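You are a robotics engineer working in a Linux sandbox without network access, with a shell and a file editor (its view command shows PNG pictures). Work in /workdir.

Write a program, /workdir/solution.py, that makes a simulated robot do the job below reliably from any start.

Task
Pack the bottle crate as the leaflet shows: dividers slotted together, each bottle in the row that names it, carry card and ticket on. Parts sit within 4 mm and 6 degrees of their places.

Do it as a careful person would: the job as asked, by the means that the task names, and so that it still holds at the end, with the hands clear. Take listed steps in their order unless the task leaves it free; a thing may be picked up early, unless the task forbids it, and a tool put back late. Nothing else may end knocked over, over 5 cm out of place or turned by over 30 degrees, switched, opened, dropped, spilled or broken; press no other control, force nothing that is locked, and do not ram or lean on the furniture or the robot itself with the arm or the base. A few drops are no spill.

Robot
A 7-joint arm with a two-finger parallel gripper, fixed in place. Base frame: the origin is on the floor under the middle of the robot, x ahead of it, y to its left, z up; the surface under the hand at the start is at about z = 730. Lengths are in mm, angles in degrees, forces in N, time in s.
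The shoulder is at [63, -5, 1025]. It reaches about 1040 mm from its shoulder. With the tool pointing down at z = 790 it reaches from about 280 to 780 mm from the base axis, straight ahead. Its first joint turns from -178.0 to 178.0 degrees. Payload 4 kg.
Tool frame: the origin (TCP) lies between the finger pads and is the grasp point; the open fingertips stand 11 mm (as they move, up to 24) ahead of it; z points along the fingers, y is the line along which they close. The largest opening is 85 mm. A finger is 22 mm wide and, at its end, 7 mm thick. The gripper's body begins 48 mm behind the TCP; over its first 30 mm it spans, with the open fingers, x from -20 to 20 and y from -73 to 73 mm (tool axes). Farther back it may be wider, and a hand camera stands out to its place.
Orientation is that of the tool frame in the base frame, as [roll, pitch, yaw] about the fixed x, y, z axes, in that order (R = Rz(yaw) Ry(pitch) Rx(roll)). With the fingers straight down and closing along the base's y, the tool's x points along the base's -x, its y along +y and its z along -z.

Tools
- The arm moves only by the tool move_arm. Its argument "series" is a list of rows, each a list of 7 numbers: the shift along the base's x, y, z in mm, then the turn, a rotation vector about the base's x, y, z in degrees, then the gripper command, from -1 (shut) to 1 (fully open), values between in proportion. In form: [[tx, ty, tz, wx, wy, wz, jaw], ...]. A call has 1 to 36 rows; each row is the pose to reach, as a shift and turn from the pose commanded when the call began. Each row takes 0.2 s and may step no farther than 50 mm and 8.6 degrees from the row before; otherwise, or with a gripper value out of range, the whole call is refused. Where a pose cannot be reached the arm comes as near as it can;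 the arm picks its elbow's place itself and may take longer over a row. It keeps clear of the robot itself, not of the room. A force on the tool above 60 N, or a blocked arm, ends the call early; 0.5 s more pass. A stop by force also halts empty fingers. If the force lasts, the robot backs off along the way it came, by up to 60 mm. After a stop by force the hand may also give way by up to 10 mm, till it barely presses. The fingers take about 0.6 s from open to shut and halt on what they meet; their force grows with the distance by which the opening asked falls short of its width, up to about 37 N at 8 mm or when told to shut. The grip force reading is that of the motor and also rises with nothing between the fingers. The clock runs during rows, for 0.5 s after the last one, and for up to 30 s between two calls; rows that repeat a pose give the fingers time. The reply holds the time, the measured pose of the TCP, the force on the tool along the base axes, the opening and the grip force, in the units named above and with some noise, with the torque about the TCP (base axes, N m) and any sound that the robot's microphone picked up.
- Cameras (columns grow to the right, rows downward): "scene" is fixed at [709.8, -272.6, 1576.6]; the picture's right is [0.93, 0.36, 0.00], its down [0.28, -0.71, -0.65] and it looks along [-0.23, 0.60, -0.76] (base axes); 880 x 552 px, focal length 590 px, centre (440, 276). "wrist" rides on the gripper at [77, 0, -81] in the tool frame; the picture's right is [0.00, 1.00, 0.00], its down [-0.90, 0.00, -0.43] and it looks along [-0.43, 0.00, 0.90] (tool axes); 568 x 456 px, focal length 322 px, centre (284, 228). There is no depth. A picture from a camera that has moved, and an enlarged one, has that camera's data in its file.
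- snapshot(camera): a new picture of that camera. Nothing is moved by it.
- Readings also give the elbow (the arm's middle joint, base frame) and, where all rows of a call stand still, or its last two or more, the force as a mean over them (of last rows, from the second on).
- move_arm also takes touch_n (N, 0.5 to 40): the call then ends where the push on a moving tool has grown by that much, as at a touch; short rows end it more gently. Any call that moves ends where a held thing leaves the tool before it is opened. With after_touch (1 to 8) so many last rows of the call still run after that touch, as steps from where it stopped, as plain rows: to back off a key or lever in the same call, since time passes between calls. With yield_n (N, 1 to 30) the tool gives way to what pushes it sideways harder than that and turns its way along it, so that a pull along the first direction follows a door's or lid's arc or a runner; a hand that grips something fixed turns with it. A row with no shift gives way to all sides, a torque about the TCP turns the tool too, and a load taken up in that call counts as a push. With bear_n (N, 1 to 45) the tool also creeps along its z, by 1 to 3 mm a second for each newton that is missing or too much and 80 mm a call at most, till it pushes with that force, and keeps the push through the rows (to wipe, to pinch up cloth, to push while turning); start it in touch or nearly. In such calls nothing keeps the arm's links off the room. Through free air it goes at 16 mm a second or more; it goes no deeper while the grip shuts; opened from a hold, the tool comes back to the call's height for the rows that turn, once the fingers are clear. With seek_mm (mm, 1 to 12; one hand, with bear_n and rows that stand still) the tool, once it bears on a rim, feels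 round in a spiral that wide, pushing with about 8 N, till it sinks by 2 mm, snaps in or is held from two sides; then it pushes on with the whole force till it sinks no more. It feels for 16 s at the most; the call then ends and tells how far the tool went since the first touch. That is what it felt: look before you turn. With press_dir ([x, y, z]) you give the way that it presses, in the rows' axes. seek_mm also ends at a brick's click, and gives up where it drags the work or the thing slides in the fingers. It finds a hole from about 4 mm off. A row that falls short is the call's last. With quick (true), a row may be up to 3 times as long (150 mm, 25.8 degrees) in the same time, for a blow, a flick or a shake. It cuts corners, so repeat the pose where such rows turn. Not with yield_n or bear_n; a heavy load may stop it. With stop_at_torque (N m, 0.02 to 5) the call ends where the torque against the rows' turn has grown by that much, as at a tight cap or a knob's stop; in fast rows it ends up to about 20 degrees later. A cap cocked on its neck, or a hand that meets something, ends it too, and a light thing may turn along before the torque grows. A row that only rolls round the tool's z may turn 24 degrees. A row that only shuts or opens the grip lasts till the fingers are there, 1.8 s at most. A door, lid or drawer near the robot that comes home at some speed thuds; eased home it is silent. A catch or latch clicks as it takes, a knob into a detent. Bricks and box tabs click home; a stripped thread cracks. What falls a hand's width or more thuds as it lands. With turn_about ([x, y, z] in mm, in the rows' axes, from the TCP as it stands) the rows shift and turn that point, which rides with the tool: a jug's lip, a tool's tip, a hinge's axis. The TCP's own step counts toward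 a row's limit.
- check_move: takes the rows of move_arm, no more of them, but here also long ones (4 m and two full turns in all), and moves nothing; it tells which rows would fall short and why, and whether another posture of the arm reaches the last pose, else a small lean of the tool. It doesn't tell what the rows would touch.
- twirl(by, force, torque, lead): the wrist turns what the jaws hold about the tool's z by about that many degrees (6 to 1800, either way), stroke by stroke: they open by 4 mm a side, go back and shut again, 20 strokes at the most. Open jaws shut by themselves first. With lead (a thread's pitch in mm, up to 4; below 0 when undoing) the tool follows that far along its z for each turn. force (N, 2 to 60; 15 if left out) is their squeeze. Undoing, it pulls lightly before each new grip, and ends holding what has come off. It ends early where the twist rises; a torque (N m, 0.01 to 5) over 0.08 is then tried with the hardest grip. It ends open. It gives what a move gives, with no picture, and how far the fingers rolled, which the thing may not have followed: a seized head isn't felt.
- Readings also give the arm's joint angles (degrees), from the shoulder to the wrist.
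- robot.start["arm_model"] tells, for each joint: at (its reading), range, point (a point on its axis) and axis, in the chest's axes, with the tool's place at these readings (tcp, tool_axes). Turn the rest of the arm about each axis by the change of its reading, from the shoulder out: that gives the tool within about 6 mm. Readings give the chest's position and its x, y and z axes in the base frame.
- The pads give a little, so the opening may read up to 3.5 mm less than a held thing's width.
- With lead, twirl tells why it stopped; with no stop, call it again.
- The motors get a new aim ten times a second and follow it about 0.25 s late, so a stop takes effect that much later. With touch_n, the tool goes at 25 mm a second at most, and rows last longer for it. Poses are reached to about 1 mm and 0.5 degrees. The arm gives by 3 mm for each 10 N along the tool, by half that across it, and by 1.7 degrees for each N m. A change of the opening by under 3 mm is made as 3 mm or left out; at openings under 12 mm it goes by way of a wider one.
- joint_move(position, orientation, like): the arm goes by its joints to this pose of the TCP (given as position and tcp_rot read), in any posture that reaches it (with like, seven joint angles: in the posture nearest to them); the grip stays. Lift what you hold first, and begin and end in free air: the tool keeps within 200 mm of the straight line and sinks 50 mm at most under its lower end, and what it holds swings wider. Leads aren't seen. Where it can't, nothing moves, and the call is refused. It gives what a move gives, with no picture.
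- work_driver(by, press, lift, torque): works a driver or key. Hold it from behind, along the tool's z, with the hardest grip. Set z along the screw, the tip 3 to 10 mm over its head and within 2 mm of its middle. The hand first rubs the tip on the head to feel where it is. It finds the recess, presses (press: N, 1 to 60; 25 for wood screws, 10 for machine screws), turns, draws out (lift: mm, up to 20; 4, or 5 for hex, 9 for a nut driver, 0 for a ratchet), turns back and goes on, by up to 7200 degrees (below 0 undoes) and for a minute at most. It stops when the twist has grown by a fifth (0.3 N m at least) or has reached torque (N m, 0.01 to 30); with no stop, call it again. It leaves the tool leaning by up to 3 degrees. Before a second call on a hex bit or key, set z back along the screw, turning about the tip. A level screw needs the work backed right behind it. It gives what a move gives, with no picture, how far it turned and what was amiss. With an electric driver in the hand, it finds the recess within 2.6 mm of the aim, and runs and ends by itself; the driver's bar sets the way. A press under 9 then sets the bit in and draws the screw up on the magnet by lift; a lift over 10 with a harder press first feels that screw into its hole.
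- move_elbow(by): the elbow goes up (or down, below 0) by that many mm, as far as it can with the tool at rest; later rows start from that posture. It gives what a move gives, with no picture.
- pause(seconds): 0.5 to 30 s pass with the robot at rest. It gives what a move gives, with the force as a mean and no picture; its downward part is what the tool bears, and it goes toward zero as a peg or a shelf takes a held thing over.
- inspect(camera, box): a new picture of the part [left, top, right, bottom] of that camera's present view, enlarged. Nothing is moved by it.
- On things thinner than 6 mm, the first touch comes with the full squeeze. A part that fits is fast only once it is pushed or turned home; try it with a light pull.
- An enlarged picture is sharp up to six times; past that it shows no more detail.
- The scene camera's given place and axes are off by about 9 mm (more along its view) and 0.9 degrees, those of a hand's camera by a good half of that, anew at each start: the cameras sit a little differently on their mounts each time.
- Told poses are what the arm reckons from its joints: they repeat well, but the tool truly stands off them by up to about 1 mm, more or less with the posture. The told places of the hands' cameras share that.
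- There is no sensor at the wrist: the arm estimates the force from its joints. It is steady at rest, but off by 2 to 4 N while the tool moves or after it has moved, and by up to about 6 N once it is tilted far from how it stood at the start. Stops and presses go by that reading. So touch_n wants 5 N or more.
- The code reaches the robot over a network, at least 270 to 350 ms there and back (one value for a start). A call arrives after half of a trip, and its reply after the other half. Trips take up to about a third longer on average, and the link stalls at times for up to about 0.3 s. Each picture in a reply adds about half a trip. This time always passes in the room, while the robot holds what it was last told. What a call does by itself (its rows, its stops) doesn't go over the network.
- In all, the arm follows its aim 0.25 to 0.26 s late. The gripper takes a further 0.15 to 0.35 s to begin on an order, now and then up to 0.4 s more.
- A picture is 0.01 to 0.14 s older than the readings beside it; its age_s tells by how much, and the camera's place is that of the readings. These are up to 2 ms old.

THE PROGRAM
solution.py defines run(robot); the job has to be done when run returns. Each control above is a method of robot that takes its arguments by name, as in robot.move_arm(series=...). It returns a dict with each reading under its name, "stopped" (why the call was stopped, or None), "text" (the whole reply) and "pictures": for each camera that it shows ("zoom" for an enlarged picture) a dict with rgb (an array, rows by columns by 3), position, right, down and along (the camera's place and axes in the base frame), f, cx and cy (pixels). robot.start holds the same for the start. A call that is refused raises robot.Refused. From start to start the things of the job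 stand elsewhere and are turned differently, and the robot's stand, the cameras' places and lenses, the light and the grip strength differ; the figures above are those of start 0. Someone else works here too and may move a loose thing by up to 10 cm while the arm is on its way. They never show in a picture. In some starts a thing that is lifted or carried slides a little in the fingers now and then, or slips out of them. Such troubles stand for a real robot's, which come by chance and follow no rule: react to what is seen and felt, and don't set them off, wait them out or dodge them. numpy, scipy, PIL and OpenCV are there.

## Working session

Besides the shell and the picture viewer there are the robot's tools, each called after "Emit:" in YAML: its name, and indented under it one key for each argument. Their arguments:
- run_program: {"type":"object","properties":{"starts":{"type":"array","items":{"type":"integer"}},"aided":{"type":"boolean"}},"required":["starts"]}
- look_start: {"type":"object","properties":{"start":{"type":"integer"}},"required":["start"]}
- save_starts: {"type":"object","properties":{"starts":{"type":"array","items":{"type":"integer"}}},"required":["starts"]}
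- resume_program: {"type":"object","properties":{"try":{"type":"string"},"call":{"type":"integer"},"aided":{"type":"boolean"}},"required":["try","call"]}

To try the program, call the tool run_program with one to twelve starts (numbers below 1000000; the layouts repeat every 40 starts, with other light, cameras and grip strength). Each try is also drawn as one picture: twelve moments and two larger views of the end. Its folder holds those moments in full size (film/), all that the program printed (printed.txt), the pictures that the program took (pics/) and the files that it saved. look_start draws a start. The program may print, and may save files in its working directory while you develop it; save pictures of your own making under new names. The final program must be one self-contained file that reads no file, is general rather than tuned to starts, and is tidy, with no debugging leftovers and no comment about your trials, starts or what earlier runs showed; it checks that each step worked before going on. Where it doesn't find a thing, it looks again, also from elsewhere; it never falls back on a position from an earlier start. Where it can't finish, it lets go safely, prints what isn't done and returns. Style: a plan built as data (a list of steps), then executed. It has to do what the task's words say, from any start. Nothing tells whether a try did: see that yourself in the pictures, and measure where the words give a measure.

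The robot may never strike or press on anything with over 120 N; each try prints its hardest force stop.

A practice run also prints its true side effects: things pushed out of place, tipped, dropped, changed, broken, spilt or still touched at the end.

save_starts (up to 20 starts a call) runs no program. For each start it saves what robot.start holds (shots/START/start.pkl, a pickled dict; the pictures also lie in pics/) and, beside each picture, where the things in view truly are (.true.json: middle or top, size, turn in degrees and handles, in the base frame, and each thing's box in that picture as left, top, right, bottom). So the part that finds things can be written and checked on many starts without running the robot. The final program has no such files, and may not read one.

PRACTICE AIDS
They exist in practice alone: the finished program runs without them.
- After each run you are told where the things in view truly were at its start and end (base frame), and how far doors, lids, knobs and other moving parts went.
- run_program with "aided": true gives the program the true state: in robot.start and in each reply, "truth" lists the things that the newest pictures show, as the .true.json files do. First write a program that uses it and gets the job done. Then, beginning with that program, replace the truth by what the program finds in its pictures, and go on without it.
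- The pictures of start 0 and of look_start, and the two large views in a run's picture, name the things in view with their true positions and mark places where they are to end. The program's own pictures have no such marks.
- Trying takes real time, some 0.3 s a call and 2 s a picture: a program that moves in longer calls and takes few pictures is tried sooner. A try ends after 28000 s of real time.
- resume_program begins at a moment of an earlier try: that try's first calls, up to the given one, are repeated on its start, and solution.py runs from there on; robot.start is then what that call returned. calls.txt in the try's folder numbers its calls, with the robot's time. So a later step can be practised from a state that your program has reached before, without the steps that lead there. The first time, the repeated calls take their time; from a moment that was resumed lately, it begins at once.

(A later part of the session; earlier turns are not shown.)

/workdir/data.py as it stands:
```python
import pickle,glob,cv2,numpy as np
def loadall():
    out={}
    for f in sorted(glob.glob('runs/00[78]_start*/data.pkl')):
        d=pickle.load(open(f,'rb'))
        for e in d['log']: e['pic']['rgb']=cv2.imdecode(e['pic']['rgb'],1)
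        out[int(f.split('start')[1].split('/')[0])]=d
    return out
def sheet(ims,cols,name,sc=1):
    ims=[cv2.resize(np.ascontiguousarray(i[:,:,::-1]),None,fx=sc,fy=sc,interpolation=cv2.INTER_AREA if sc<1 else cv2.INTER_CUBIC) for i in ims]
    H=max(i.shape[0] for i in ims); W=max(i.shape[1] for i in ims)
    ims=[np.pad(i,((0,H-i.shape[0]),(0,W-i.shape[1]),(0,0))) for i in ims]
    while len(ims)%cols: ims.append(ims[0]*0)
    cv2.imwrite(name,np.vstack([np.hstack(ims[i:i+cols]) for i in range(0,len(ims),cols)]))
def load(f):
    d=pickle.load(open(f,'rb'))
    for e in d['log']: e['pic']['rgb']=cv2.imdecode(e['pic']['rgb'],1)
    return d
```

Emit:
run_program:
  starts: [20,21,22,23,24,25,26,27,28,29]

```text
start 20: the program ran to its end; ended at 798 s after 358 calls; force stops 0; side effects: none; picture: runs/055_start20/film.png
truly, at the start (base frame, mm): bottle crate middle [470.0, -22.0, 780.0], turned -90.0 degrees; short divider middle [277.0, 354.0, 767.0], turned -92.0 degrees; short divider middle [311.0, 353.0, 767.0], turned -92.0 degrees; short divider middle [345.0, 351.0, 767.0], turned -92.0 degrees; long divider middle [377.0, 305.0, 767.0], turned -92.0 degrees; long divider middle [411.0, 303.0, 767.0], turned -92.0 degrees; carry card middle [517.0, 299.0, 765.0], turned -92.0 degrees; round ticket middle [306.0, 213.0, 756.0], turned -92.0 degrees; small olive oil bottle middle [485.0, -315.0, 792.0], turned 169.0 degrees; small olive oil bottle middle [325.0, -400.0, 792.0], turned -16.0 degrees; small olive oil bottle middle [565.0, -230.0, 792.0], turned -117.0 degrees; small vinegar bottle middle [405.0, -315.0, 792.0], turned 58.0 degrees; small vinegar bottle middle [325.0, -230.0, 792.0], turned -90.0 degrees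; small vinegar bottle middle [565.0, -400.0, 792.0], turned -43.0 degrees; small date syrup bottle middle [405.0, -400.0, 792.0], turned 95.0 degrees; small date syrup bottle middle [485.0, -400.0, 792.0], turned -154.0 degrees
truly, at the end (base frame, mm): bottle crate middle [470.0, -22.0, 780.0], turned -90.0 degrees; short divider middle [474.0, -21.0, 769.0], turned 179.0 degrees; short divider middle [475.0, 29.0, 769.0], turned 180.0 degrees; short divider middle [474.0, -71.0, 769.0], turned 180.0 degrees; long divider middle [500.0, -22.0, 769.0], turned -90.0 degrees; long divider middle [450.0, -21.0, 769.0], turned -90.0 degrees; carry card middle [475.0, -21.0, 861.0], turned -91.0 degrees; round ticket middle [388.0, -21.0, 756.0], turned -90.0 degrees; small olive oil bottle middle [475.0, 53.0, 794.0], turned -102.0 degrees; small olive oil bottle middle [525.0, 53.0, 794.0], turned 73.0 degrees; small olive oil bottle middle [425.0, 54.0, 794.0], turned -27.0 degrees; small vinegar bottle middle [475.0, 3.0, 794.0], turned 147.0 degrees; small vinegar bottle middle [525.0, 2.0, 794.0], turned -1.0 degrees; small vinegar bottle middle [426.0, 3.0, 794.0], turned 47.0 degrees; small date syrup bottle middle [474.0, -46.0, 794.0], turned -124.0 degrees; small date syrup bottle middle [425.0, -45.0, 794.0], turned -65.0 degrees
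The crate is packed.

start 21: the program ran to its end; ended at 843 s after 359 calls; force stops 0; side effects: none; picture: runs/055_start21/film.png
truly, at the start (base frame, mm): bottle crate middle [476.0, 385.0, 780.0], turned -53.0 degrees; short divider middle [95.0, 515.0, 767.0], turned -47.0 degrees; short divider middle [120.0, 538.0, 767.0], turned -47.0 degrees; short divider middle [145.0, 562.0, 767.0], turned -47.0 degrees; long divider middle [200.0, 552.0, 767.0], turned -47.0 degrees; long divider middle [225.0, 575.0, 767.0], turned -47.0 degrees; carry card middle [303.0, 647.0, 765.0], turned -47.0 degrees; round ticket middle [215.0, 436.0, 756.0], turned -47.0 degrees; small olive oil bottle middle [707.0, 191.0, 792.0], turned -146.0 degrees; small olive oil bottle middle [654.0, 18.0, 792.0], turned 29.0 degrees; small olive oil bottle middle [703.0, 308.0, 792.0], turned -72.0 degrees; small vinegar bottle middle [650.0, 135.0, 792.0], turned 103.0 degrees; small vinegar bottle middle [534.0, 138.0, 792.0], turned -45.0 degrees; small vinegar bottle middle [824.0, 188.0, 792.0], turned 2.0 degrees; small date syrup bottle middle [711.0, 75.0, 792.0], turned 140.0 degrees; small date syrup bottle middle [767.0, 131.0, 792.0], turned -109.0 degrees
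truly, at the end (base frame, mm): bottle crate middle [477.0, 385.0, 780.0], turned -53.0 degrees; short divider middle [481.0, 387.0, 769.0], turned -143.0 degrees; short divider middle [451.0, 427.0, 769.0], turned -143.0 degrees; short divider middle [511.0, 348.0, 769.0], turned -143.0 degrees; long divider middle [501.0, 403.0, 769.0], turned -53.0 degrees; long divider middle [461.0, 372.0, 769.0], turned -53.0 degrees; carry card middle [480.0, 387.0, 861.0], turned -53.0 degrees; round ticket middle [412.0, 336.0, 756.0], turned -53.0 degrees; small olive oil bottle middle [435.0, 445.0, 794.0], turned -49.0 degrees; small olive oil bottle middle [475.0, 476.0, 794.0], turned 141.0 degrees; small olive oil bottle middle [395.0, 416.0, 794.0], turned 25.0 degrees; small vinegar bottle middle [467.0, 406.0, 794.0], turned -145.0 degrees; small vinegar bottle middle [505.0, 436.0, 794.0], turned 52.0 degrees; small vinegar bottle middle [425.0, 377.0, 794.0], turned 115.0 degrees; small date syrup bottle middle [496.0, 367.0, 794.0], turned 3.0 degrees; small date syrup bottle middle [457.0, 336.0, 794.0], turned 63.0 degrees
The crate is packed.

start 22: the program ran to its end; ended at 828 s after 356 calls; force stops 0; side effects: none; picture: runs/055_start22/film.png
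truly, at the start (base frame, mm): bottle crate middle [282.0, 405.0, 780.0], turned -31.0 degrees; short divider middle [-92.0, 568.0, 767.0], turned -48.0 degrees; short divider middle [-67.0, 591.0, 767.0], turned -48.0 degrees; short divider middle [-42.0, 613.0, 767.0], turned -48.0 degrees; long divider middle [14.0, 602.0, 767.0], turned -48.0 degrees; long divider middle [39.0, 625.0, 767.0], turned -48.0 degrees; carry card middle [118.0, 696.0, 765.0], turned -48.0 degrees; round ticket middle [26.0, 486.0, 756.0], turned -48.0 degrees; small olive oil bottle middle [530.0, 226.0, 792.0], turned -146.0 degrees; small olive oil bottle middle [477.0, 53.0, 792.0], turned 29.0 degrees; small olive oil bottle middle [527.0, 343.0, 792.0], turned -72.0 degrees; small vinegar bottle middle [474.0, 170.0, 792.0], turned 103.0 degrees; small vinegar bottle middle [357.0, 173.0, 792.0], turned -45.0 degrees; small vinegar bottle middle [647.0, 223.0, 792.0], turned 2.0 degrees; small date syrup bottle middle [534.0, 110.0, 792.0], turned 140.0 degrees; small date syrup bottle middle [590.0, 166.0, 792.0], turned -109.0 degrees
truly, at the end (base frame, mm): bottle crate middle [282.0, 405.0, 780.0], turned -31.0 degrees; short divider middle [284.0, 408.0, 769.0], turned -120.0 degrees; short divider middle [240.0, 434.0, 769.0], turned -121.0 degrees; short divider middle [327.0, 383.0, 769.0], turned -121.0 degrees; long divider middle [296.0, 430.0, 769.0], turned -31.0 degrees; long divider middle [271.0, 387.0, 769.0], turned -31.0 degrees; carry card middle [284.0, 408.0, 861.0], turned -30.0 degrees; round ticket middle [240.0, 336.0, 756.0], turned -31.0 degrees; small olive oil bottle middle [220.0, 446.0, 794.0], turned -27.0 degrees; small olive oil bottle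 middle [245.0, 489.0, 794.0], turned 163.0 degrees; small olive oil bottle middle [195.0, 403.0, 794.0], turned 32.0 degrees; small vinegar bottle middle [263.0, 420.0, 794.0], turned -138.0 degrees; small vinegar bottle middle [288.0, 464.0, 794.0], turned 59.0 degrees; small vinegar bottle middle [237.0, 378.0, 794.0], turned 122.0 degrees; small date syrup bottle middle [330.0, 438.0, 794.0], turned 110.0 degrees; small date syrup bottle middle [305.0, 395.0, 794.0], turned -140.0 degrees
The crate is packed.

start 23: the program ran to its end; ended at 813 s after 359 calls; force stops 0; side effects: none; picture: runs/055_start23/film.png
truly, at the start (base frame, mm): bottle crate middle [389.0, 324.0, 780.0], turned -41.0 degrees; short divider middle [41.0, 425.0, 767.0], turned -42.0 degrees; short divider middle [64.0, 451.0, 767.0], turned -42.0 degrees; short divider middle [86.0, 476.0, 767.0], turned -42.0 degrees; long divider middle [143.0, 472.0, 767.0], turned -42.0 degrees; long divider middle [165.0, 497.0, 767.0], turned -42.0 degrees; carry card middle [236.0, 576.0, 765.0], turned -42.0 degrees; round ticket middle [168.0, 358.0, 756.0], turned -42.0 degrees; small olive oil bottle middle [636.0, 120.0, 792.0], turned -146.0 degrees; small olive oil bottle middle [583.0, -53.0, 792.0], turned 29.0 degrees; small olive oil bottle middle [633.0, 237.0, 792.0], turned -72.0 degrees; small vinegar bottle middle [580.0, 64.0, 792.0], turned 103.0 degrees; small vinegar bottle middle [463.0, 67.0, 792.0], turned -45.0 degrees; small vinegar bottle middle [753.0, 117.0, 792.0], turned 2.0 degrees; small date syrup bottle middle [640.0, 4.0, 792.0], turned 140.0 degrees; small date syrup bottle middle [696.0, 60.0, 792.0], turned -109.0 degrees
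truly, at the end (base frame, mm): bottle crate middle [390.0, 324.0, 780.0], turned -41.0 degrees; short divider middle [393.0, 328.0, 769.0], turned -131.0 degrees; short divider middle [355.0, 361.0, 769.0], turned -131.0 degrees; short divider middle [430.0, 295.0, 769.0], turned -131.0 degrees; long divider middle [409.0, 347.0, 769.0], turned -41.0 degrees; long divider middle [376.0, 309.0, 769.0], turned -41.0 degrees; carry card middle [393.0, 328.0, 861.0], turned -41.0 degrees; round ticket middle [336.0, 264.0, 756.0], turned -41.0 degrees; small olive oil bottle middle [337.0, 375.0, 794.0], turned -22.0 degrees; small olive oil bottle middle [370.0, 414.0, 794.0], turned 169.0 degrees; small olive oil bottle middle [304.0, 338.0, 794.0], turned 37.0 degrees; small vinegar bottle middle [373.0, 345.0, 794.0], turned 62.0 degrees; small vinegar bottle middle [406.0, 383.0, 794.0], turned -86.0 degrees; small vinegar bottle middle [341.0, 308.0, 794.0], turned -39.0 degrees; small date syrup bottle middle [412.0, 312.0, 794.0], turned -150.0 degrees; small date syrup bottle middle [379.0, 274.0, 794.0], turned -76.0 degrees
The crate is packed.

start 24: the program ran to its end; ended at 794 s after 359 calls; force stops 0; side effects: none; picture: runs/055_start24/film.png
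truly, at the start (base frame, mm): bottle crate middle [356.0, 322.0, 780.0], turned -38.0 degrees; short divider middle [18.0, 463.0, 767.0], turned -45.0 degrees; short divider middle [42.0, 488.0, 767.0], turned -45.0 degrees; short divider middle [66.0, 512.0, 767.0], turned -45.0 degrees; long divider middle [122.0, 504.0, 767.0], turned -45.0 degrees; long divider middle [146.0, 528.0, 767.0], turned -45.0 degrees; carry card middle [220.0, 603.0, 765.0], turned -45.0 degrees; round ticket middle [141.0, 389.0, 756.0], turned -45.0 degrees; small olive oil bottle middle [601.0, 156.0, 792.0], turned -146.0 degrees; small olive oil bottle middle [548.0, -17.0, 792.0], turned 29.0 degrees; small olive oil bottle middle [597.0, 272.0, 792.0], turned -72.0 degrees; small vinegar bottle middle [544.0, 99.0, 792.0], turned 103.0 degrees; small vinegar bottle middle [428.0, 103.0, 792.0], turned -45.0 degrees; small vinegar bottle middle [718.0, 152.0, 792.0], turned 2.0 degrees; small date syrup bottle middle [605.0, 39.0, 792.0], turned 140.0 degrees; small date syrup bottle middle [661.0, 96.0, 792.0], turned -109.0 degrees
truly, at the end (base frame, mm): bottle crate middle [356.0, 322.0, 780.0], turned -38.0 degrees; short divider middle [360.0, 325.0, 769.0], turned -128.0 degrees; short divider middle [320.0, 356.0, 769.0], turned -128.0 degrees; short divider middle [399.0, 294.0, 769.0], turned -128.0 degrees; long divider middle [375.0, 345.0, 769.0], turned -39.0 degrees; long divider middle [344.0, 305.0, 769.0], turned -39.0 degrees; carry card middle [360.0, 324.0, 861.0], turned -38.0 degrees; round ticket middle [305.0, 258.0, 756.0], turned -38.0 degrees; small olive oil bottle middle [301.0, 371.0, 794.0], turned -35.0 degrees; small olive oil bottle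 middle [332.0, 410.0, 794.0], turned 171.0 degrees; small olive oil bottle middle [271.0, 333.0, 794.0], turned 40.0 degrees; small vinegar bottle middle [340.0, 340.0, 794.0], turned 65.0 degrees; small vinegar bottle middle [371.0, 379.0, 794.0], turned -84.0 degrees; small vinegar bottle middle [309.0, 301.0, 794.0], turned -36.0 degrees; small date syrup bottle middle [410.0, 349.0, 794.0], turned 102.0 degrees; small date syrup bottle middle [379.0, 310.0, 794.0], turned -148.0 degrees
The crate is packed.

start 25: the program ran to its end; ended at 819 s after 366 calls; force stops 0; side effects: none; picture: runs/055_start25/film.png
truly, at the start (base frame, mm): bottle crate middle [357.0, 418.0, 780.0], turned -59.0 degrees; short divider middle [-15.0, 545.0, 767.0], turned -44.0 degrees; short divider middle [9.0, 570.0, 767.0], turned -44.0 degrees; short divider middle [33.0, 594.0, 767.0], turned -44.0 degrees; long divider middle [89.0, 587.0, 767.0], turned -44.0 degrees; long divider middle [112.0, 612.0, 767.0], turned -44.0 degrees; carry card middle [186.0, 688.0, 765.0], turned -44.0 degrees; round ticket middle [109.0, 472.0, 756.0], turned -44.0 degrees; small olive oil bottle middle [601.0, 227.0, 792.0], turned -146.0 degrees; small olive oil bottle middle [548.0, 53.0, 792.0], turned 29.0 degrees; small olive oil bottle middle [597.0, 343.0, 792.0], turned -72.0 degrees; small vinegar bottle middle [544.0, 170.0, 792.0], turned 103.0 degrees; small vinegar bottle middle [428.0, 173.0, 792.0], turned -45.0 degrees; small vinegar bottle middle [718.0, 223.0, 792.0], turned 2.0 degrees; small date syrup bottle middle [605.0, 110.0, 792.0], turned 140.0 degrees; small date syrup bottle middle [661.0, 166.0, 792.0], turned -109.0 degrees
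truly, at the end (base frame, mm): bottle crate middle [357.0, 417.0, 780.0], turned -59.0 degrees; short divider middle [360.0, 420.0, 769.0], turned -149.0 degrees; short divider middle [334.0, 462.0, 769.0], turned -149.0 degrees; short divider middle [386.0, 377.0, 769.0], turned -148.0 degrees; long divider middle [382.0, 433.0, 769.0], turned -59.0 degrees; long divider middle [339.0, 407.0, 769.0], turned -59.0 degrees; carry card middle [358.0, 420.0, 861.0], turned -59.0 degrees; round ticket middle [288.0, 376.0, 756.0], turned -59.0 degrees; small olive oil bottle middle [322.0, 484.0, 794.0], turned -55.0 degrees; small olive oil bottle middle [365.0, 511.0, 794.0], turned 135.0 degrees; small olive oil bottle middle [279.0, 458.0, 794.0], turned 4.0 degrees; small vinegar bottle middle [349.0, 442.0, 794.0], turned -166.0 degrees; small vinegar bottle middle [392.0, 466.0, 794.0], turned 46.0 degrees; small vinegar bottle middle [305.0, 416.0, 794.0], turned 93.0 degrees; small date syrup bottle middle [416.0, 425.0, 794.0], turned -113.0 degrees; small date syrup bottle middle [373.0, 399.0, 794.0], turned -18.0 degrees
The crate is packed.

start 26: the program ran to its end; ended at 867 s after 381 calls; force stops 0; side effects: none; picture: runs/055_start26/film.png
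truly, at the start (base frame, mm): bottle crate middle [415.0, 446.0, 780.0], turned -44.0 degrees; short divider middle [51.0, 553.0, 767.0], turned -42.0 degrees; short divider middle [74.0, 578.0, 767.0], turned -42.0 degrees; short divider middle [96.0, 604.0, 767.0], turned -42.0 degrees; long divider middle [153.0, 599.0, 767.0], turned -42.0 degrees; long divider middle [175.0, 624.0, 767.0], turned -42.0 degrees; carry card middle [246.0, 704.0, 765.0], turned -42.0 degrees; round ticket middle [178.0, 485.0, 756.0], turned -42.0 degrees; small olive oil bottle middle [636.0, 262.0, 792.0], turned -146.0 degrees; small olive oil bottle middle [583.0, 89.0, 792.0], turned 29.0 degrees; small olive oil bottle middle [633.0, 379.0, 792.0], turned -72.0 degrees; small vinegar bottle middle [580.0, 205.0, 792.0], turned 103.0 degrees; small vinegar bottle middle [463.0, 209.0, 792.0], turned -45.0 degrees; small vinegar bottle middle [753.0, 258.0, 792.0], turned 2.0 degrees; small date syrup bottle middle [640.0, 145.0, 792.0], turned 140.0 degrees; small date syrup bottle middle [696.0, 202.0, 792.0], turned -109.0 degrees
truly, at the end (base frame, mm): bottle crate middle [415.0, 446.0, 780.0], turned -44.0 degrees; short divider middle [417.0, 449.0, 769.0], turned -134.0 degrees; short divider middle [381.0, 484.0, 769.0], turned -134.0 degrees; short divider middle [453.0, 415.0, 769.0], turned -134.0 degrees; long divider middle [435.0, 467.0, 769.0], turned -44.0 degrees; long divider middle [400.0, 431.0, 769.0], turned -44.0 degrees; carry card middle [417.0, 449.0, 861.0], turned -44.0 degrees; round ticket middle [358.0, 387.0, 756.0], turned -44.0 degrees; small olive oil bottle middle [363.0, 501.0, 794.0], turned -40.0 degrees; small olive oil bottle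 middle [398.0, 537.0, 794.0], turned 150.0 degrees; small olive oil bottle middle [329.0, 466.0, 794.0], turned 19.0 degrees; small vinegar bottle middle [399.0, 467.0, 794.0], turned -151.0 degrees; small vinegar bottle middle [365.0, 430.0, 794.0], turned 108.0 degrees; small date syrup bottle middle [470.0, 469.0, 794.0], turned -99.0 degrees; small date syrup bottle middle [435.0, 432.0, 794.0], turned -7.0 degrees; small date syrup bottle middle [400.0, 396.0, 794.0], turned 71.0 degrees
The crate is packed.

start 27: the program ran to its end; ended at 810 s after 355 calls; force stops 0; side effects: none; picture: runs/055_start27/film.png
truly, at the start (base frame, mm): bottle crate middle [425.0, 421.0, 780.0], turned -42.0 degrees; short divider middle [69.0, 550.0, 767.0], turned -48.0 degrees; short divider middle [94.0, 573.0, 767.0], turned -48.0 degrees; short divider middle [119.0, 596.0, 767.0], turned -48.0 degrees; long divider middle [174.0, 585.0, 767.0], turned -48.0 degrees; long divider middle [200.0, 608.0, 767.0], turned -48.0 degrees; carry card middle [278.0, 679.0, 765.0], turned -48.0 degrees; round ticket middle [188.0, 469.0, 756.0], turned -48.0 degrees; small olive oil bottle middle [672.0, 226.0, 792.0], turned -146.0 degrees; small olive oil bottle middle [619.0, 53.0, 792.0], turned 29.0 degrees; small olive oil bottle middle [668.0, 343.0, 792.0], turned -72.0 degrees; small vinegar bottle middle [615.0, 170.0, 792.0], turned 103.0 degrees; small vinegar bottle middle [499.0, 173.0, 792.0], turned -45.0 degrees; small vinegar bottle middle [788.0, 223.0, 792.0], turned 2.0 degrees; small date syrup bottle middle [675.0, 110.0, 792.0], turned 140.0 degrees; small date syrup bottle middle [732.0, 166.0, 792.0], turned -109.0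 degrees
truly, at the end (base frame, mm): bottle crate middle [425.0, 421.0, 780.0], turned -42.0 degrees; short divider middle [428.0, 425.0, 769.0], turned -132.0 degrees; short divider middle [391.0, 458.0, 769.0], turned -132.0 degrees; short divider middle [466.0, 392.0, 769.0], turned -132.0 degrees; long divider middle [445.0, 444.0, 769.0], turned -42.0 degrees; long divider middle [412.0, 406.0, 769.0], turned -42.0 degrees; carry card middle [428.0, 425.0, 861.0], turned -42.0 degrees; round ticket middle [371.0, 361.0, 756.0], turned -42.0 degrees; small olive oil bottle middle [372.0, 474.0, 794.0], turned -38.0 degrees; small olive oil bottle middle [406.0, 512.0, 794.0], turned 152.0 degrees; small olive oil bottle middle [340.0, 437.0, 794.0], turned 36.0 degrees; small vinegar bottle middle [409.0, 442.0, 794.0], turned -149.0 degrees; small vinegar bottle middle [443.0, 478.0, 794.0], turned 63.0 degrees; small vinegar bottle middle [376.0, 404.0, 794.0], turned 110.0 degrees; small date syrup bottle middle [479.0, 445.0, 794.0], turned 98.0 degrees; small date syrup bottle middle [447.0, 409.0, 794.0], turned -151.0 degrees
The crate is packed.

start 28: the program ran to its end; ended at 814 s after 357 calls; force stops 0; side effects: none; picture: runs/055_start28/film.png
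truly, at the start (base frame, mm): bottle crate middle [311.0, 377.0, 780.0], turned -31.0 degrees; short divider middle [-59.0, 523.0, 767.0], turned -46.0 degrees; short divider middle [-35.0, 547.0, 767.0], turned -46.0 degrees; short divider middle [-10.0, 570.0, 767.0], turned -46.0 degrees; long divider middle [46.0, 561.0, 767.0], turned -46.0 degrees; long divider middle [70.0, 585.0, 767.0], turned -46.0 degrees; carry card middle [146.0, 658.0, 765.0], turned -46.0 degrees; round ticket middle [63.0, 446.0, 756.0], turned -46.0 degrees; small olive oil bottle middle [566.0, 191.0, 792.0], turned -146.0 degrees; small olive oil bottle middle [513.0, 18.0, 792.0], turned 29.0 degrees; small olive oil bottle middle [562.0, 308.0, 792.0], turned -72.0 degrees; small vinegar bottle middle [509.0, 135.0, 792.0], turned 103.0 degrees; small vinegar bottle middle [392.0, 138.0, 792.0], turned -45.0 degrees; small vinegar bottle middle [682.0, 188.0, 792.0], turned 2.0 degrees; small date syrup bottle middle [569.0, 74.0, 792.0], turned 140.0 degrees; small date syrup bottle middle [626.0, 131.0, 792.0], turned -109.0 degrees
truly, at the end (base frame, mm): bottle crate middle [311.0, 377.0, 780.0], turned -31.0 degrees; short divider middle [314.0, 381.0, 769.0], turned -121.0 degrees; short divider middle [271.0, 407.0, 769.0], turned -121.0 degrees; short divider middle [357.0, 356.0, 769.0], turned -121.0 degrees; long divider middle [327.0, 403.0, 769.0], turned -31.0 degrees; long divider middle [301.0, 360.0, 769.0], turned -31.0 degrees; carry card middle [313.0, 381.0, 861.0], turned -31.0 degrees; round ticket middle [269.0, 307.0, 756.0], turned 149.0 degrees; small olive oil bottle middle [250.0, 420.0, 794.0], turned -26.0 degrees; small olive oil bottle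 middle [275.0, 463.0, 794.0], turned 163.0 degrees; small olive oil bottle middle [224.0, 377.0, 794.0], turned 32.0 degrees; small vinegar bottle middle [293.0, 395.0, 794.0], turned -138.0 degrees; small vinegar bottle middle [318.0, 437.0, 794.0], turned 74.0 degrees; small vinegar bottle middle [267.0, 352.0, 794.0], turned 121.0 degrees; small date syrup bottle middle [361.0, 412.0, 794.0], turned 109.0 degrees; small date syrup bottle middle [335.0, 368.0, 794.0], turned -140.0 degrees
The crate is packed.

start 29: the program ran to its end; ended at 841 s after 358 calls; force stops 0; side effects: none; picture: runs/055_start29/film.png
truly, at the start (base frame, mm): bottle crate middle [385.0, 408.0, 780.0], turned -51.0 degrees; short divider middle [6.0, 520.0, 767.0], turned -46.0 degrees; short divider middle [30.0, 544.0, 767.0], turned -46.0 degrees; short divider middle [54.0, 568.0, 767.0], turned -46.0 degrees; long divider middle [110.0, 559.0, 767.0], turned -46.0 degrees; long divider middle [135.0, 583.0, 767.0], turned -46.0 degrees; carry card middle [211.0, 657.0, 765.0], turned -46.0 degrees; round ticket middle [127.0, 444.0, 756.0], turned -46.0 degrees; small olive oil bottle middle [601.0, 227.0, 792.0], turned -146.0 degrees; small olive oil bottle middle [548.0, 53.0, 792.0], turned 29.0 degrees; small olive oil bottle middle [597.0, 343.0, 792.0], turned -72.0 degrees; small vinegar bottle middle [544.0, 170.0, 792.0], turned 103.0 degrees; small vinegar bottle middle [428.0, 173.0, 792.0], turned -45.0 degrees; small vinegar bottle middle [718.0, 223.0, 792.0], turned 2.0 degrees; small date syrup bottle middle [605.0, 110.0, 792.0], turned 140.0 degrees; small date syrup bottle middle [661.0, 166.0, 792.0], turned -109.0 degrees
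truly, at the end (base frame, mm): bottle crate middle [386.0, 408.0, 780.0], turned -51.0 degrees; short divider middle [390.0, 411.0, 769.0], turned -141.0 degrees; short divider middle [358.0, 450.0, 769.0], turned -141.0 degrees; short divider middle [421.0, 372.0, 769.0], turned -141.0 degrees; long divider middle [409.0, 427.0, 769.0], turned -51.0 degrees; long divider middle [370.0, 396.0, 769.0], turned -51.0 degrees; carry card middle [390.0, 411.0, 861.0], turned -51.0 degrees; round ticket middle [322.0, 357.0, 756.0], turned -51.0 degrees; small olive oil bottle middle [343.0, 468.0, 794.0], turned -47.0 degrees; small olive oil bottle middle [383.0, 500.0, 794.0], turned 142.0 degrees; small olive oil bottle middle [303.0, 437.0, 794.0], turned 12.0 degrees; small vinegar bottle middle [374.0, 430.0, 794.0], turned -158.0 degrees; small vinegar bottle middle [413.0, 461.0, 794.0], turned 54.0 degrees; small vinegar bottle middle [336.0, 398.0, 794.0], turned 101.0 degrees; small date syrup bottle middle [445.0, 422.0, 794.0], turned -106.0 degrees; small date syrup bottle middle [406.0, 391.0, 794.0], turned -16.0 degrees
The crate is packed.
```

```bash
cd /workdir; ls runs | tail -15; ls runs/055_start20; ls runs/055_start20/film; ls runs/055_start20/pics | tail -12; cat runs/055_start20/printed.txt | tail -30; cat ev.py
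```

```text
053_start372
053_start378
053_start379
054_start410
054_start414
055_start20
055_start21
055_start22
055_start23
055_start24
055_start25
055_start26
055_start27
055_start28
055_start29
calls.txt
film
film.png
pics
printed.txt
solution.py
00_0s.png
01_23s.png
02_63s.png
03_131s.png
04_199s.png
05_248s.png
06_293s.png
07_367s.png
08_459s.png
09_571s.png
10_674s.png
11_798s.png
387_wrist.json
387_wrist.png
388_wrist.json
388_wrist.png
390_wrist.json
390_wrist.png
392_wrist.json
392_wrist.png
395_wrist.json
395_wrist.png
398_wrist.json
398_wrist.png
The crate is packed.
import sys,glob,pickle,numpy as np
from lib import *
def rel(T):
    cr=[t for t in T if 'crate' in t['name']]
    if not cr: return None
    c=truthpose(cr[0]); out={}
    for t in T:
        p=apply(inv(c),t['centre'])
        if 'crate' in t['name'] or abs(p[0])>110 or abs(p[1])>100: continue
        n=t['name']; yaw=wrap(t['yaw']-cr[0]['yaw'],90)
        if 'small' in n: 
            i=int(np.argmin(np.abs(np.array(ROWS)-p[0]))); j=int(np.argmin(np.abs(np.array(CELLS)-p[1]))); out[f'b{i}{j}']=(p-[ROWS[i],CELLS[j],64],t['tilt'],0,n.split()[1]==list(TINTS)[i].split()[0])
        elif 'long' in n: out['L%+d'%np.sign(p[1])]=(p-[0,25*np.sign(p[1]),39],t['tilt'],yaw,True)
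        elif 'short' in n: k=round(p[0]/50); out['S%+d'%k]=(p-[50*k,0,39],t['tilt'],yaw,True)
        elif 'card' in n: out['card']=(p-[0,0,131],t['tilt'],yaw,True)
        else: out['ticket']=(p-[0,-85.9,26],t['tilt'],yaw,True)
    return out
if __name__=='__main__':
  for r in sorted(sum([glob.glob(f'runs/{a}*') for a in sys.argv[1:]],[])):
    d=pickle.load(open(r+'/data.pkl','rb')); last={}; cards=[]
    for e in d['log']:
        o=rel(e['truth'] or [])
        if o:
            last.update(o)
            if 'card' in o and abs(o['card'][0][2])<3 and (not cards or norm(cards[-1]-o['card'][0])>0.5): cards.append(o['card'][0])
    if not last: continue
    w=sorted(((norm(v[0]),k) for k,v in last.items()),reverse=True)
    print(r[5:],len(last),'worst',' '.join(f'{k}:{last[k][0][0]:.1f},{last[k][0][1]:.1f},{last[k][0][2]:.0f}' for n,k in w[:4]),'tilt',max(v[1] for v in last.values()),'yaw',max(abs(v[2]) for v in last.values()),'rows',all(v[3] for v in last.values()),'card',[c[:2].round(1).tolist() for c in cards])
```

View /workdir/runs/055_start20/film.png

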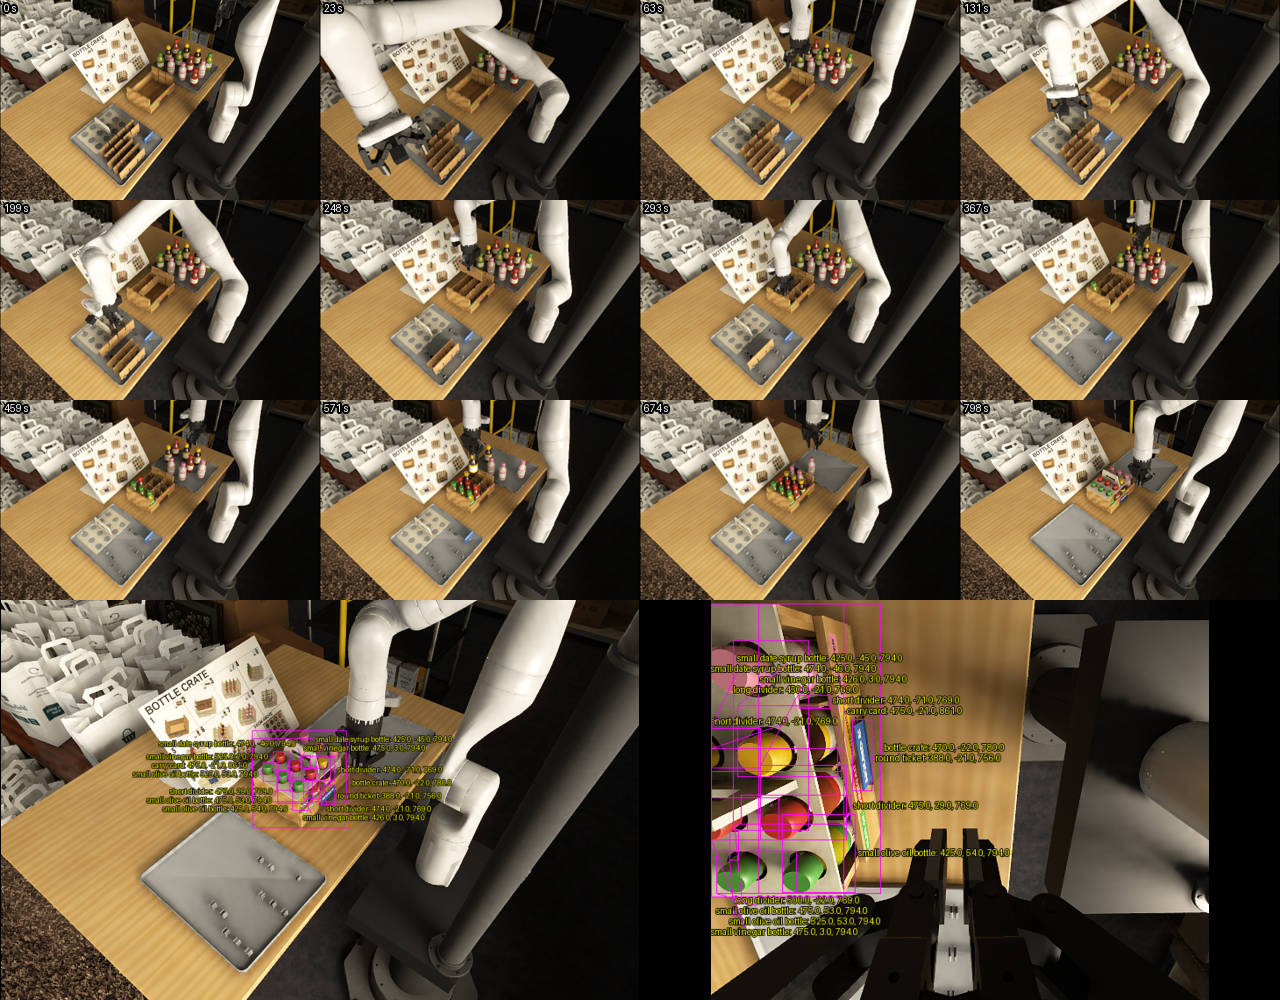

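```bash
cd /workdir; tail -25 runs/055_start20/calls.txt; cmp solution.py runs/055_start20/solution.py && echo same; cat lib.py; grep -n "^def \|^class \|^    def " solution.py
```

```text
334 755.6 s snapshot
335 757.2 s move_arm
336 757.5 s snapshot
337 758.9 s move_arm
338 762.6 s move_arm
339 764.2 s move_arm
340 766.4 s move_arm
341 768.8 s move_arm
342 770.0 s move_arm
343 771.6 s move_arm
344 773.4 s move_arm
345 775.6 s move_arm
346 775.9 s snapshot
347 777.3 s move_arm
348 777.7 s snapshot
349 778.2 s snapshot
350 780.4 s move_arm
351 780.7 s snapshot
352 784.5 s move_arm
353 784.8 s snapshot
354 788.6 s move_arm
355 788.9 s snapshot
356 795.4 s move_arm
357 797.0 s move_arm
358 797.3 s snapshot
same
import glob
for f in sorted(glob.glob('/workdir/src/[a-y]_*.py')): exec(compile(open(f).read(),f,'exec'))
from data import *
import time
np.set_printoptions(suppress=True,linewidth=200,precision=2)
def truthpose(t):
    p=standing(t['centre'][0],t['centre'][1],t['foot_top_z'][0],t['yaw'])
    if 'crate' in t['name']: p=p@shift(y=4.4)
    if 'card' in t['name']: p=p@turn(z=90)
    return p
def err(p,q,per=180):
    d=inv(q)@p; return np.r_[d[:3,3],wrap(yaw_of(d),per)]
def draw(view,things,others=(),sc=1):
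    im=cv2.resize(view.rgb,None,fx=sc,fy=sc,interpolation=cv2.INTER_CUBIC)
    for shape,pose in things:
        for e in gather([view],shape,pose,others,2):
            m=e.nearest(np.zeros(e.count),e.blur(.25))[1]
            for u,k in zip(e.pixels,m): cv2.circle(im,tuple(int(x) for x in ((u+.5)*sc-.5)*16),14,(0,255,0) if k>.2 else (255,0,255),-1,cv2.LINE_AA,4)
    return im
def mkviews(d):
    e=d['log'][0]; lens=Lens(inv(e['pose'])@camera_pose(e['pic']))
    V={}
    for e in d['log']: V.setdefault(e['tag'],[]).append(View(e['pic'],lens,e['width']))
    return lens,V
def run_views(name):
    d=load(f'runs/{name}/data.pkl'); lens=Lens(d['mount']); lens.error=d['error']
    for e in d['log']: e['view']=View(e['pic'],lens,e['width'])
    return d
def things_of(T):
    SH={'long':LONG,'short':SHORT,'card':CARD,'ticket':TICKET,'small':BOTTLE,'crate':CRATE}
    return [Thing([SH[k] for k in SH if k in t['name']][0],truthpose(t),t['name']) for t in T]
16:class Trouble(Exception):
22:def shift(x=0.0, y=0.0, z=0.0):
28:def turn(x=0.0, y=0.0, z=0.0):
35:def twist(six):
39:def rotvec(pose):
43:def apply(pose, points):
47:def inv(pose):
51:def norm(vector, **how):
55:def wrap(angle, period=360.0):
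59:def heading(vector):
63:def corner(a, b, opposite):
68:def yaw_of(pose):
72:def tilt_of(pose):
76:def leans(pose):
80:def standing(x, y, z, yaw=0.0):
84:def hand(place, yaw, lean=0.0):
89:def at_height(pose, z):
93:def straight(start, goal, step):
101:def gap(a, b):
108:class Arm:
117:    def __init__(self, robot):
126:    def read(self, reply):
134:    def jaw_for(width):
137:    def polar(self, pose):
141:    def around(self, radius, azimuth, z):
145:    def roll(self, pose):
150:    def stretch(self, pose):
153:    def near_mast(self, pose):
160:    def strain(self, *poses):
169:    def effort(self, *poses):
174:    def wrist_strain(self, pose):
183:    def too_low(self, pose):
189:    def rows(self, poses):
193:    def can_follow(self, poses):
201:    def follow(self, poses, touch=None):
215:    def settle(self):
220:    def line(self, goal, step=25.0):
225:    def feel(self, goal, touch, step=10.0):
234:    def arc(self, goal, step=40.0):
256:    def swing(self, goal):
264:    def leave_mast(self):
271:    def refold(self):
285:    def grip(self, width):
305:def strokes(lines, spacing=6.0):
314:def ring(radius, z, count, x=0.0, y=0.0):
320:def carried(pose, edges):
324:def box(xs, ys, zs):
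328:def inside(points, boxes, margin=0.0):
333:def blocked(points, eye, boxes, margin=0.0):
345:class Shape:
348:    def __init__(self, name, height, edges, boxes, outline):
352:    def seen_from(self, eye):
356:class Bottle(Shape):
362:    def __init__(self):
369:    def seen_from(self, eye):
384:def crate_shape():
400:def plate_shape(name, length, thickness, height, bevel=0.0, slots=(), from_top=False):
419:def card_shape():
437:def filled_crate(contents):
456:def gripper_boxes(width):
469:def points_in(boxes, spacing=1000.0):
475:class Relief:
483:    def __init__(self, things, area):
490:    def cells(self, points):
493:    def clearance(self, points):
505:class Lens:
508:    def __init__(self, mount):
512:def camera_pose(picture):
519:class View:
522:    def __init__(self, picture, lens, width):
532:    def pose(self):
536:    def eye(self):
539:    def project(self, points):
543:    def shows(self, points, others=()):
552:    def sample(self, image, pixels):
556:    def colours(self, points, others=()):
562:class Edges:
567:    def __init__(self, view, shape, pose, others, reach):
598:    def slopes(self, frame):
606:    def nearest(self, moved, blur):
612:    def blur(self, mm):
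615:    def merit(self, moves, mm):
623:def gather(views, shape, pose, others, reach):
627:def fit(views, shape, pose, others=(), free=ON_TABLE, span=(5.0, 5.0, 3.0), pivot=0.0):
637:    def moved(amounts):
665:def refine(sets, slopes, sizes, mm):
677:def calibrate(lens, views, things):
682:    def slopes(edges, index):
688:    def update(amounts):
719:class Patch:
722:    def __init__(self, middle, radius, cell):
727:    def lay(self, view, image, z, others=()):
734:    def peaks(self, score, count, apart):
740:def search(views, shape, z, middle, radius, yaws, count, others=(), cell=2.0, apart=24.0):
779:def overlap(a, b):
786:def merit_of(found):
790:def fit_standing(views, thing, others, reach=6.0):
797:def fit_perched(views, divider, others):
807:def fit_at_rest(views, thing, others, reach=6.0):
820:def best_of(views, shape, guesses, count, others, least):
835:def tint_of(colours):
843:def tint_gap(tint, kind):
848:def match_tints(tints, kinds):
855:def cap_tint(views, pose, others=()):
863:def kind_of_bottle(views, pose, others=()):
869:def label_points(crate, row):
873:def blueness(view):
880:def blue_share(views, blues, ticket, heights, others=()):
888:def best_rival(views, divider, others):
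896:def find_crate_roughly(lens, views):
913:def find_again(views, thing):
921:def find_card(views, middle, others):
926:def find_dividers(views, middle, counts, others):
935:def find_ticket(views, middle, others):
951:def find_bottles(views, middle, kinds, others):
964:def cap_of(pose):
968:def bottle_along(axis, cap):
973:def fit_stray(views, pose, others):
981:def tintedness(view, kind):
988:def whiteness(view):
994:def likely_caps(views, middle, kind, others):
1012:def likely_axes(views, whites, cap, others):
1014:    def white_at(heights):
1035:def find_strays(views, middle, kind, count, others):
1072:def make_plan(rows):
1081:def entry_of(step):
1086:def grasp_across(grip, lean):
1093:class Packer:
1096:    def __init__(self, robot):
1109:    def lowest(self, pose):
1115:    def card_may_be_on(self):
1118:    def clear_height(self):
1123:    def raised(self, pose):
1126:    def rise(self):
1130:    def travel(self, goal):
1138:    def view(self):
1141:    def view_from(self, pose):
1145:    def survey(self, again=False):
1158:    def look_about(self, pose, rolls):
1171:    def look_at_front(self, crate):
1175:    def others(self, but=None):
1181:    def get_to_know_crate(self, again):
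1201:    def read_labels(self, crate):
1214:    def take_stock(self, views, steps):
1229:    def find_parts(self, views, counts, known):
1244:    def follow_crate(self, views):
1255:    def check_crate(self, view, just_seen=False):
1266:    def choose(self, thing, step):
1292:    def nearest(self, name):
1299:    def take(self, known, step):
1324:    def pick_up(self, known, thing, grasp, grip):
1339:    def holds(self):
1342:    def check_grip(self):
1346:    def check_hold(self, view):
1363:    def note_spots(self):
1370:    def relief(self, but=None):
1375:    def free_spots(self):
1379:    def awkwardness(self, tool, grip, relief):
1387:    def places_for(self, grasp, grip, relief):
1393:    def choose_righting(self, bottle, known):
1409:    def set_down(self, place):
1419:    def make_room(self, fallen):
1431:    def stand_up(self, known):
1453:    def stand_all_up(self):
1463:    def tool_for(self, place):
1467:    def line_up(self, entry):
1480:    def lower_in(self, entry):
1498:    def square_up(self, entry):
1512:    def press_home(self, tool, top):
1522:    def feel_for_slot(self, entry):
1540:    def post_ticket(self, entry):
1560:    def stroke(self, path):
1566:    def let_go(self):
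1571:    def put_back(self):
1588:    def shown_in_place(self, step, views):
1600:    def ticket_sits(self):
1608:    def find_placed(self, step):
1622:    def askew(self, step, pose):
1631:    def fill_crate(self, steps):
1634:    def carry_out(self, step, placed):
1652:    def recover(self):
1661:    def work_through(self, placed=None):
1676:    def get_ready(self):
1687:    def pack(self):
1694:def run(robot):
```

```bash
cd /workdir; cat > mont.py <<'E'
import sys,glob,cv2,numpy as np
run=sys.argv[1]; k=int(sys.argv[2])
ims=[]
for r in sorted(glob.glob(f'runs/{run}_start*')):
    p=sorted(glob.glob(r+'/pics/*_wrist.png'))[-k]
    im=cv2.imread(p); cv2.putText(im,r[-7:],(5,25),0,0.8,(255,255,0),2); ims.append(cv2.resize(im,None,fx=.7,fy=.7,interpolation=cv2.INTER_AREA))
while len(ims)%4: ims.append(ims[0]*0)
cv2.imwrite(f'mont_{run}_{k}.png',np.vstack([np.hstack(ims[i:i+4]) for i in range(0,len(ims),4)]))
E
python mont.py 055 2; python mont.py 055 3; sed -n 1586,1702p solution.py
```

```text
    # ---- checking

    def shown_in_place(self, step, views):
        """The pose of the step's thing, if the pictures show it at or near its place; else None."""
        others = [self.crate._replace(shape=filled_crate(self.done))]
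        thing = Thing(step.shape, self.crate.pose @ step.place, step.name)
        if step.shape in DIVIDERS:      # the crate holds these lengthwise
            found = fit(views, step.shape, thing.pose, others, (1, 5), (2.0, 2.0))
        else:
            found = fit_standing(views, thing, others, 5.0)
        if step.shape is BOTTLE and kind_of_bottle(views, found.pose) != step.name:
            return None
        return found.pose if found.support > 0.55 and found.count >= (120 if step.shape is CARD else 30) else None

    def ticket_sits(self):
        """Whether the ticket's blue reaches just as high as it does when the ticket is down in the pocket."""
        view = self.look_at_front(self.crate.pose)
        self.check_crate(view)
        below, above = (blue_share([view], [blueness(view)], self.crate.pose @ TICKET_PLACE, heights)
                        for heights in ((33, 37), (52, 56)))
        return below > 0.35 and above < 0.35 * below

    def find_placed(self, step):
        """Look for the step's thing in its place: from here and, failing that, from several sides."""
        if step.shape is TICKET:
            return self.crate.pose @ step.place if self.ticket_sits() else None
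        self.fill_crate(self.done + [step])
        view = self.view()
        pose = self.shown_in_place(step, [view]) if step.shape is CARD or self.check_crate(view) else None
        if pose is None or self.askew(step, pose):
            views = self.look_about(self.crate.pose, (-90, 0, 90))
            self.follow_crate(views)
            pose = self.shown_in_place(step, views)
        self.fill_crate(self.done)
        return pose

    def askew(self, step, pose):
        """Whether a bottle or the carry card, which have some play, should be set down anew."""
        off = inv(self.crate.pose @ step.place) @ pose
        if step.shape is CARD:      # while the hand has yet to work beside it, it needs some leeway left
            return norm(off[:2, 3]) > (1.6 if len(self.todo) > 1 else 3.0) or abs(yaw_of(off)) > 3
        return step.shape is BOTTLE and norm(off[:2, 3]) > 3.0

    # ---- the whole job

    def fill_crate(self, steps):
        self.crate = self.crate._replace(shape=filled_crate(steps))

    def carry_out(self, step, placed):
        """Do one step. placed: the thing's pose, if it is in the crate already."""
        self.stand_all_up()
        for _ in range(3):
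            if placed is not None and not self.askew(step, placed):
                return
            thing = self.nearest(step.name) if placed is None else Thing(step.shape, placed, step.name)
            entry = self.take(thing, step)
            if step.shape is TICKET:
                self.post_ticket(entry)
            else:
                self.lower_in(entry)
            placed = self.find_placed(step)
            if placed is None:
                raise Trouble("it is not seen in its place")
        if self.askew(step, placed):
            print(f"{step.name}: it is in, but stays a little askew")

    def recover(self):
        """Free the hand and find out anew how things stand. Returns the present thing's pose, if it is in the crate."""
        self.put_back()
        views = self.survey()
        self.follow_crate(views)
        placed = self.find_placed(self.todo[0])
        self.take_stock(views, self.todo if placed is None else self.todo[1:])
        return placed

    def work_through(self, placed=None):
        troubles = 0
        while self.todo:
            try:
                self.carry_out(self.todo[0], self.recover() if troubles else placed)
            except (Trouble, self.robot.Refused) as trouble:
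                print(f"{self.todo[0].name}: {trouble}")
                troubles += 1
                if troubles == ATTEMPTS:
                    raise
            else:
                self.done.append(self.todo.pop(0))
                self.fill_crate(self.done)
                placed, troubles, self.tried = None, 0, []

    def get_ready(self):
        for attempt in range(1, ATTEMPTS + 1):
            try:
                self.take_stock(self.get_to_know_crate(again=attempt % 2 == 0), self.todo)
                self.note_spots()
                return
            except (Trouble, self.robot.Refused) as trouble:
                print(f"looking round: {trouble}")
                if attempt == ATTEMPTS:
                    raise

    def pack(self):
        self.get_ready()
        self.work_through()
        self.todo = [self.done.pop(-2)]      # the carry card lies loose, and the hand has worked beside it
        self.work_through(self.find_placed(self.todo[0]))


def run(robot):
    packer = Packer(robot)
    try:
        packer.pack()
        print("The crate is packed.")
    except (Trouble, robot.Refused) as trouble:
        print(f"Giving up: {trouble}. Not done: {', '.join(step.name for step in packer.todo)}.")
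        with contextlib.suppress(Trouble, robot.Refused):
            packer.put_back()
```

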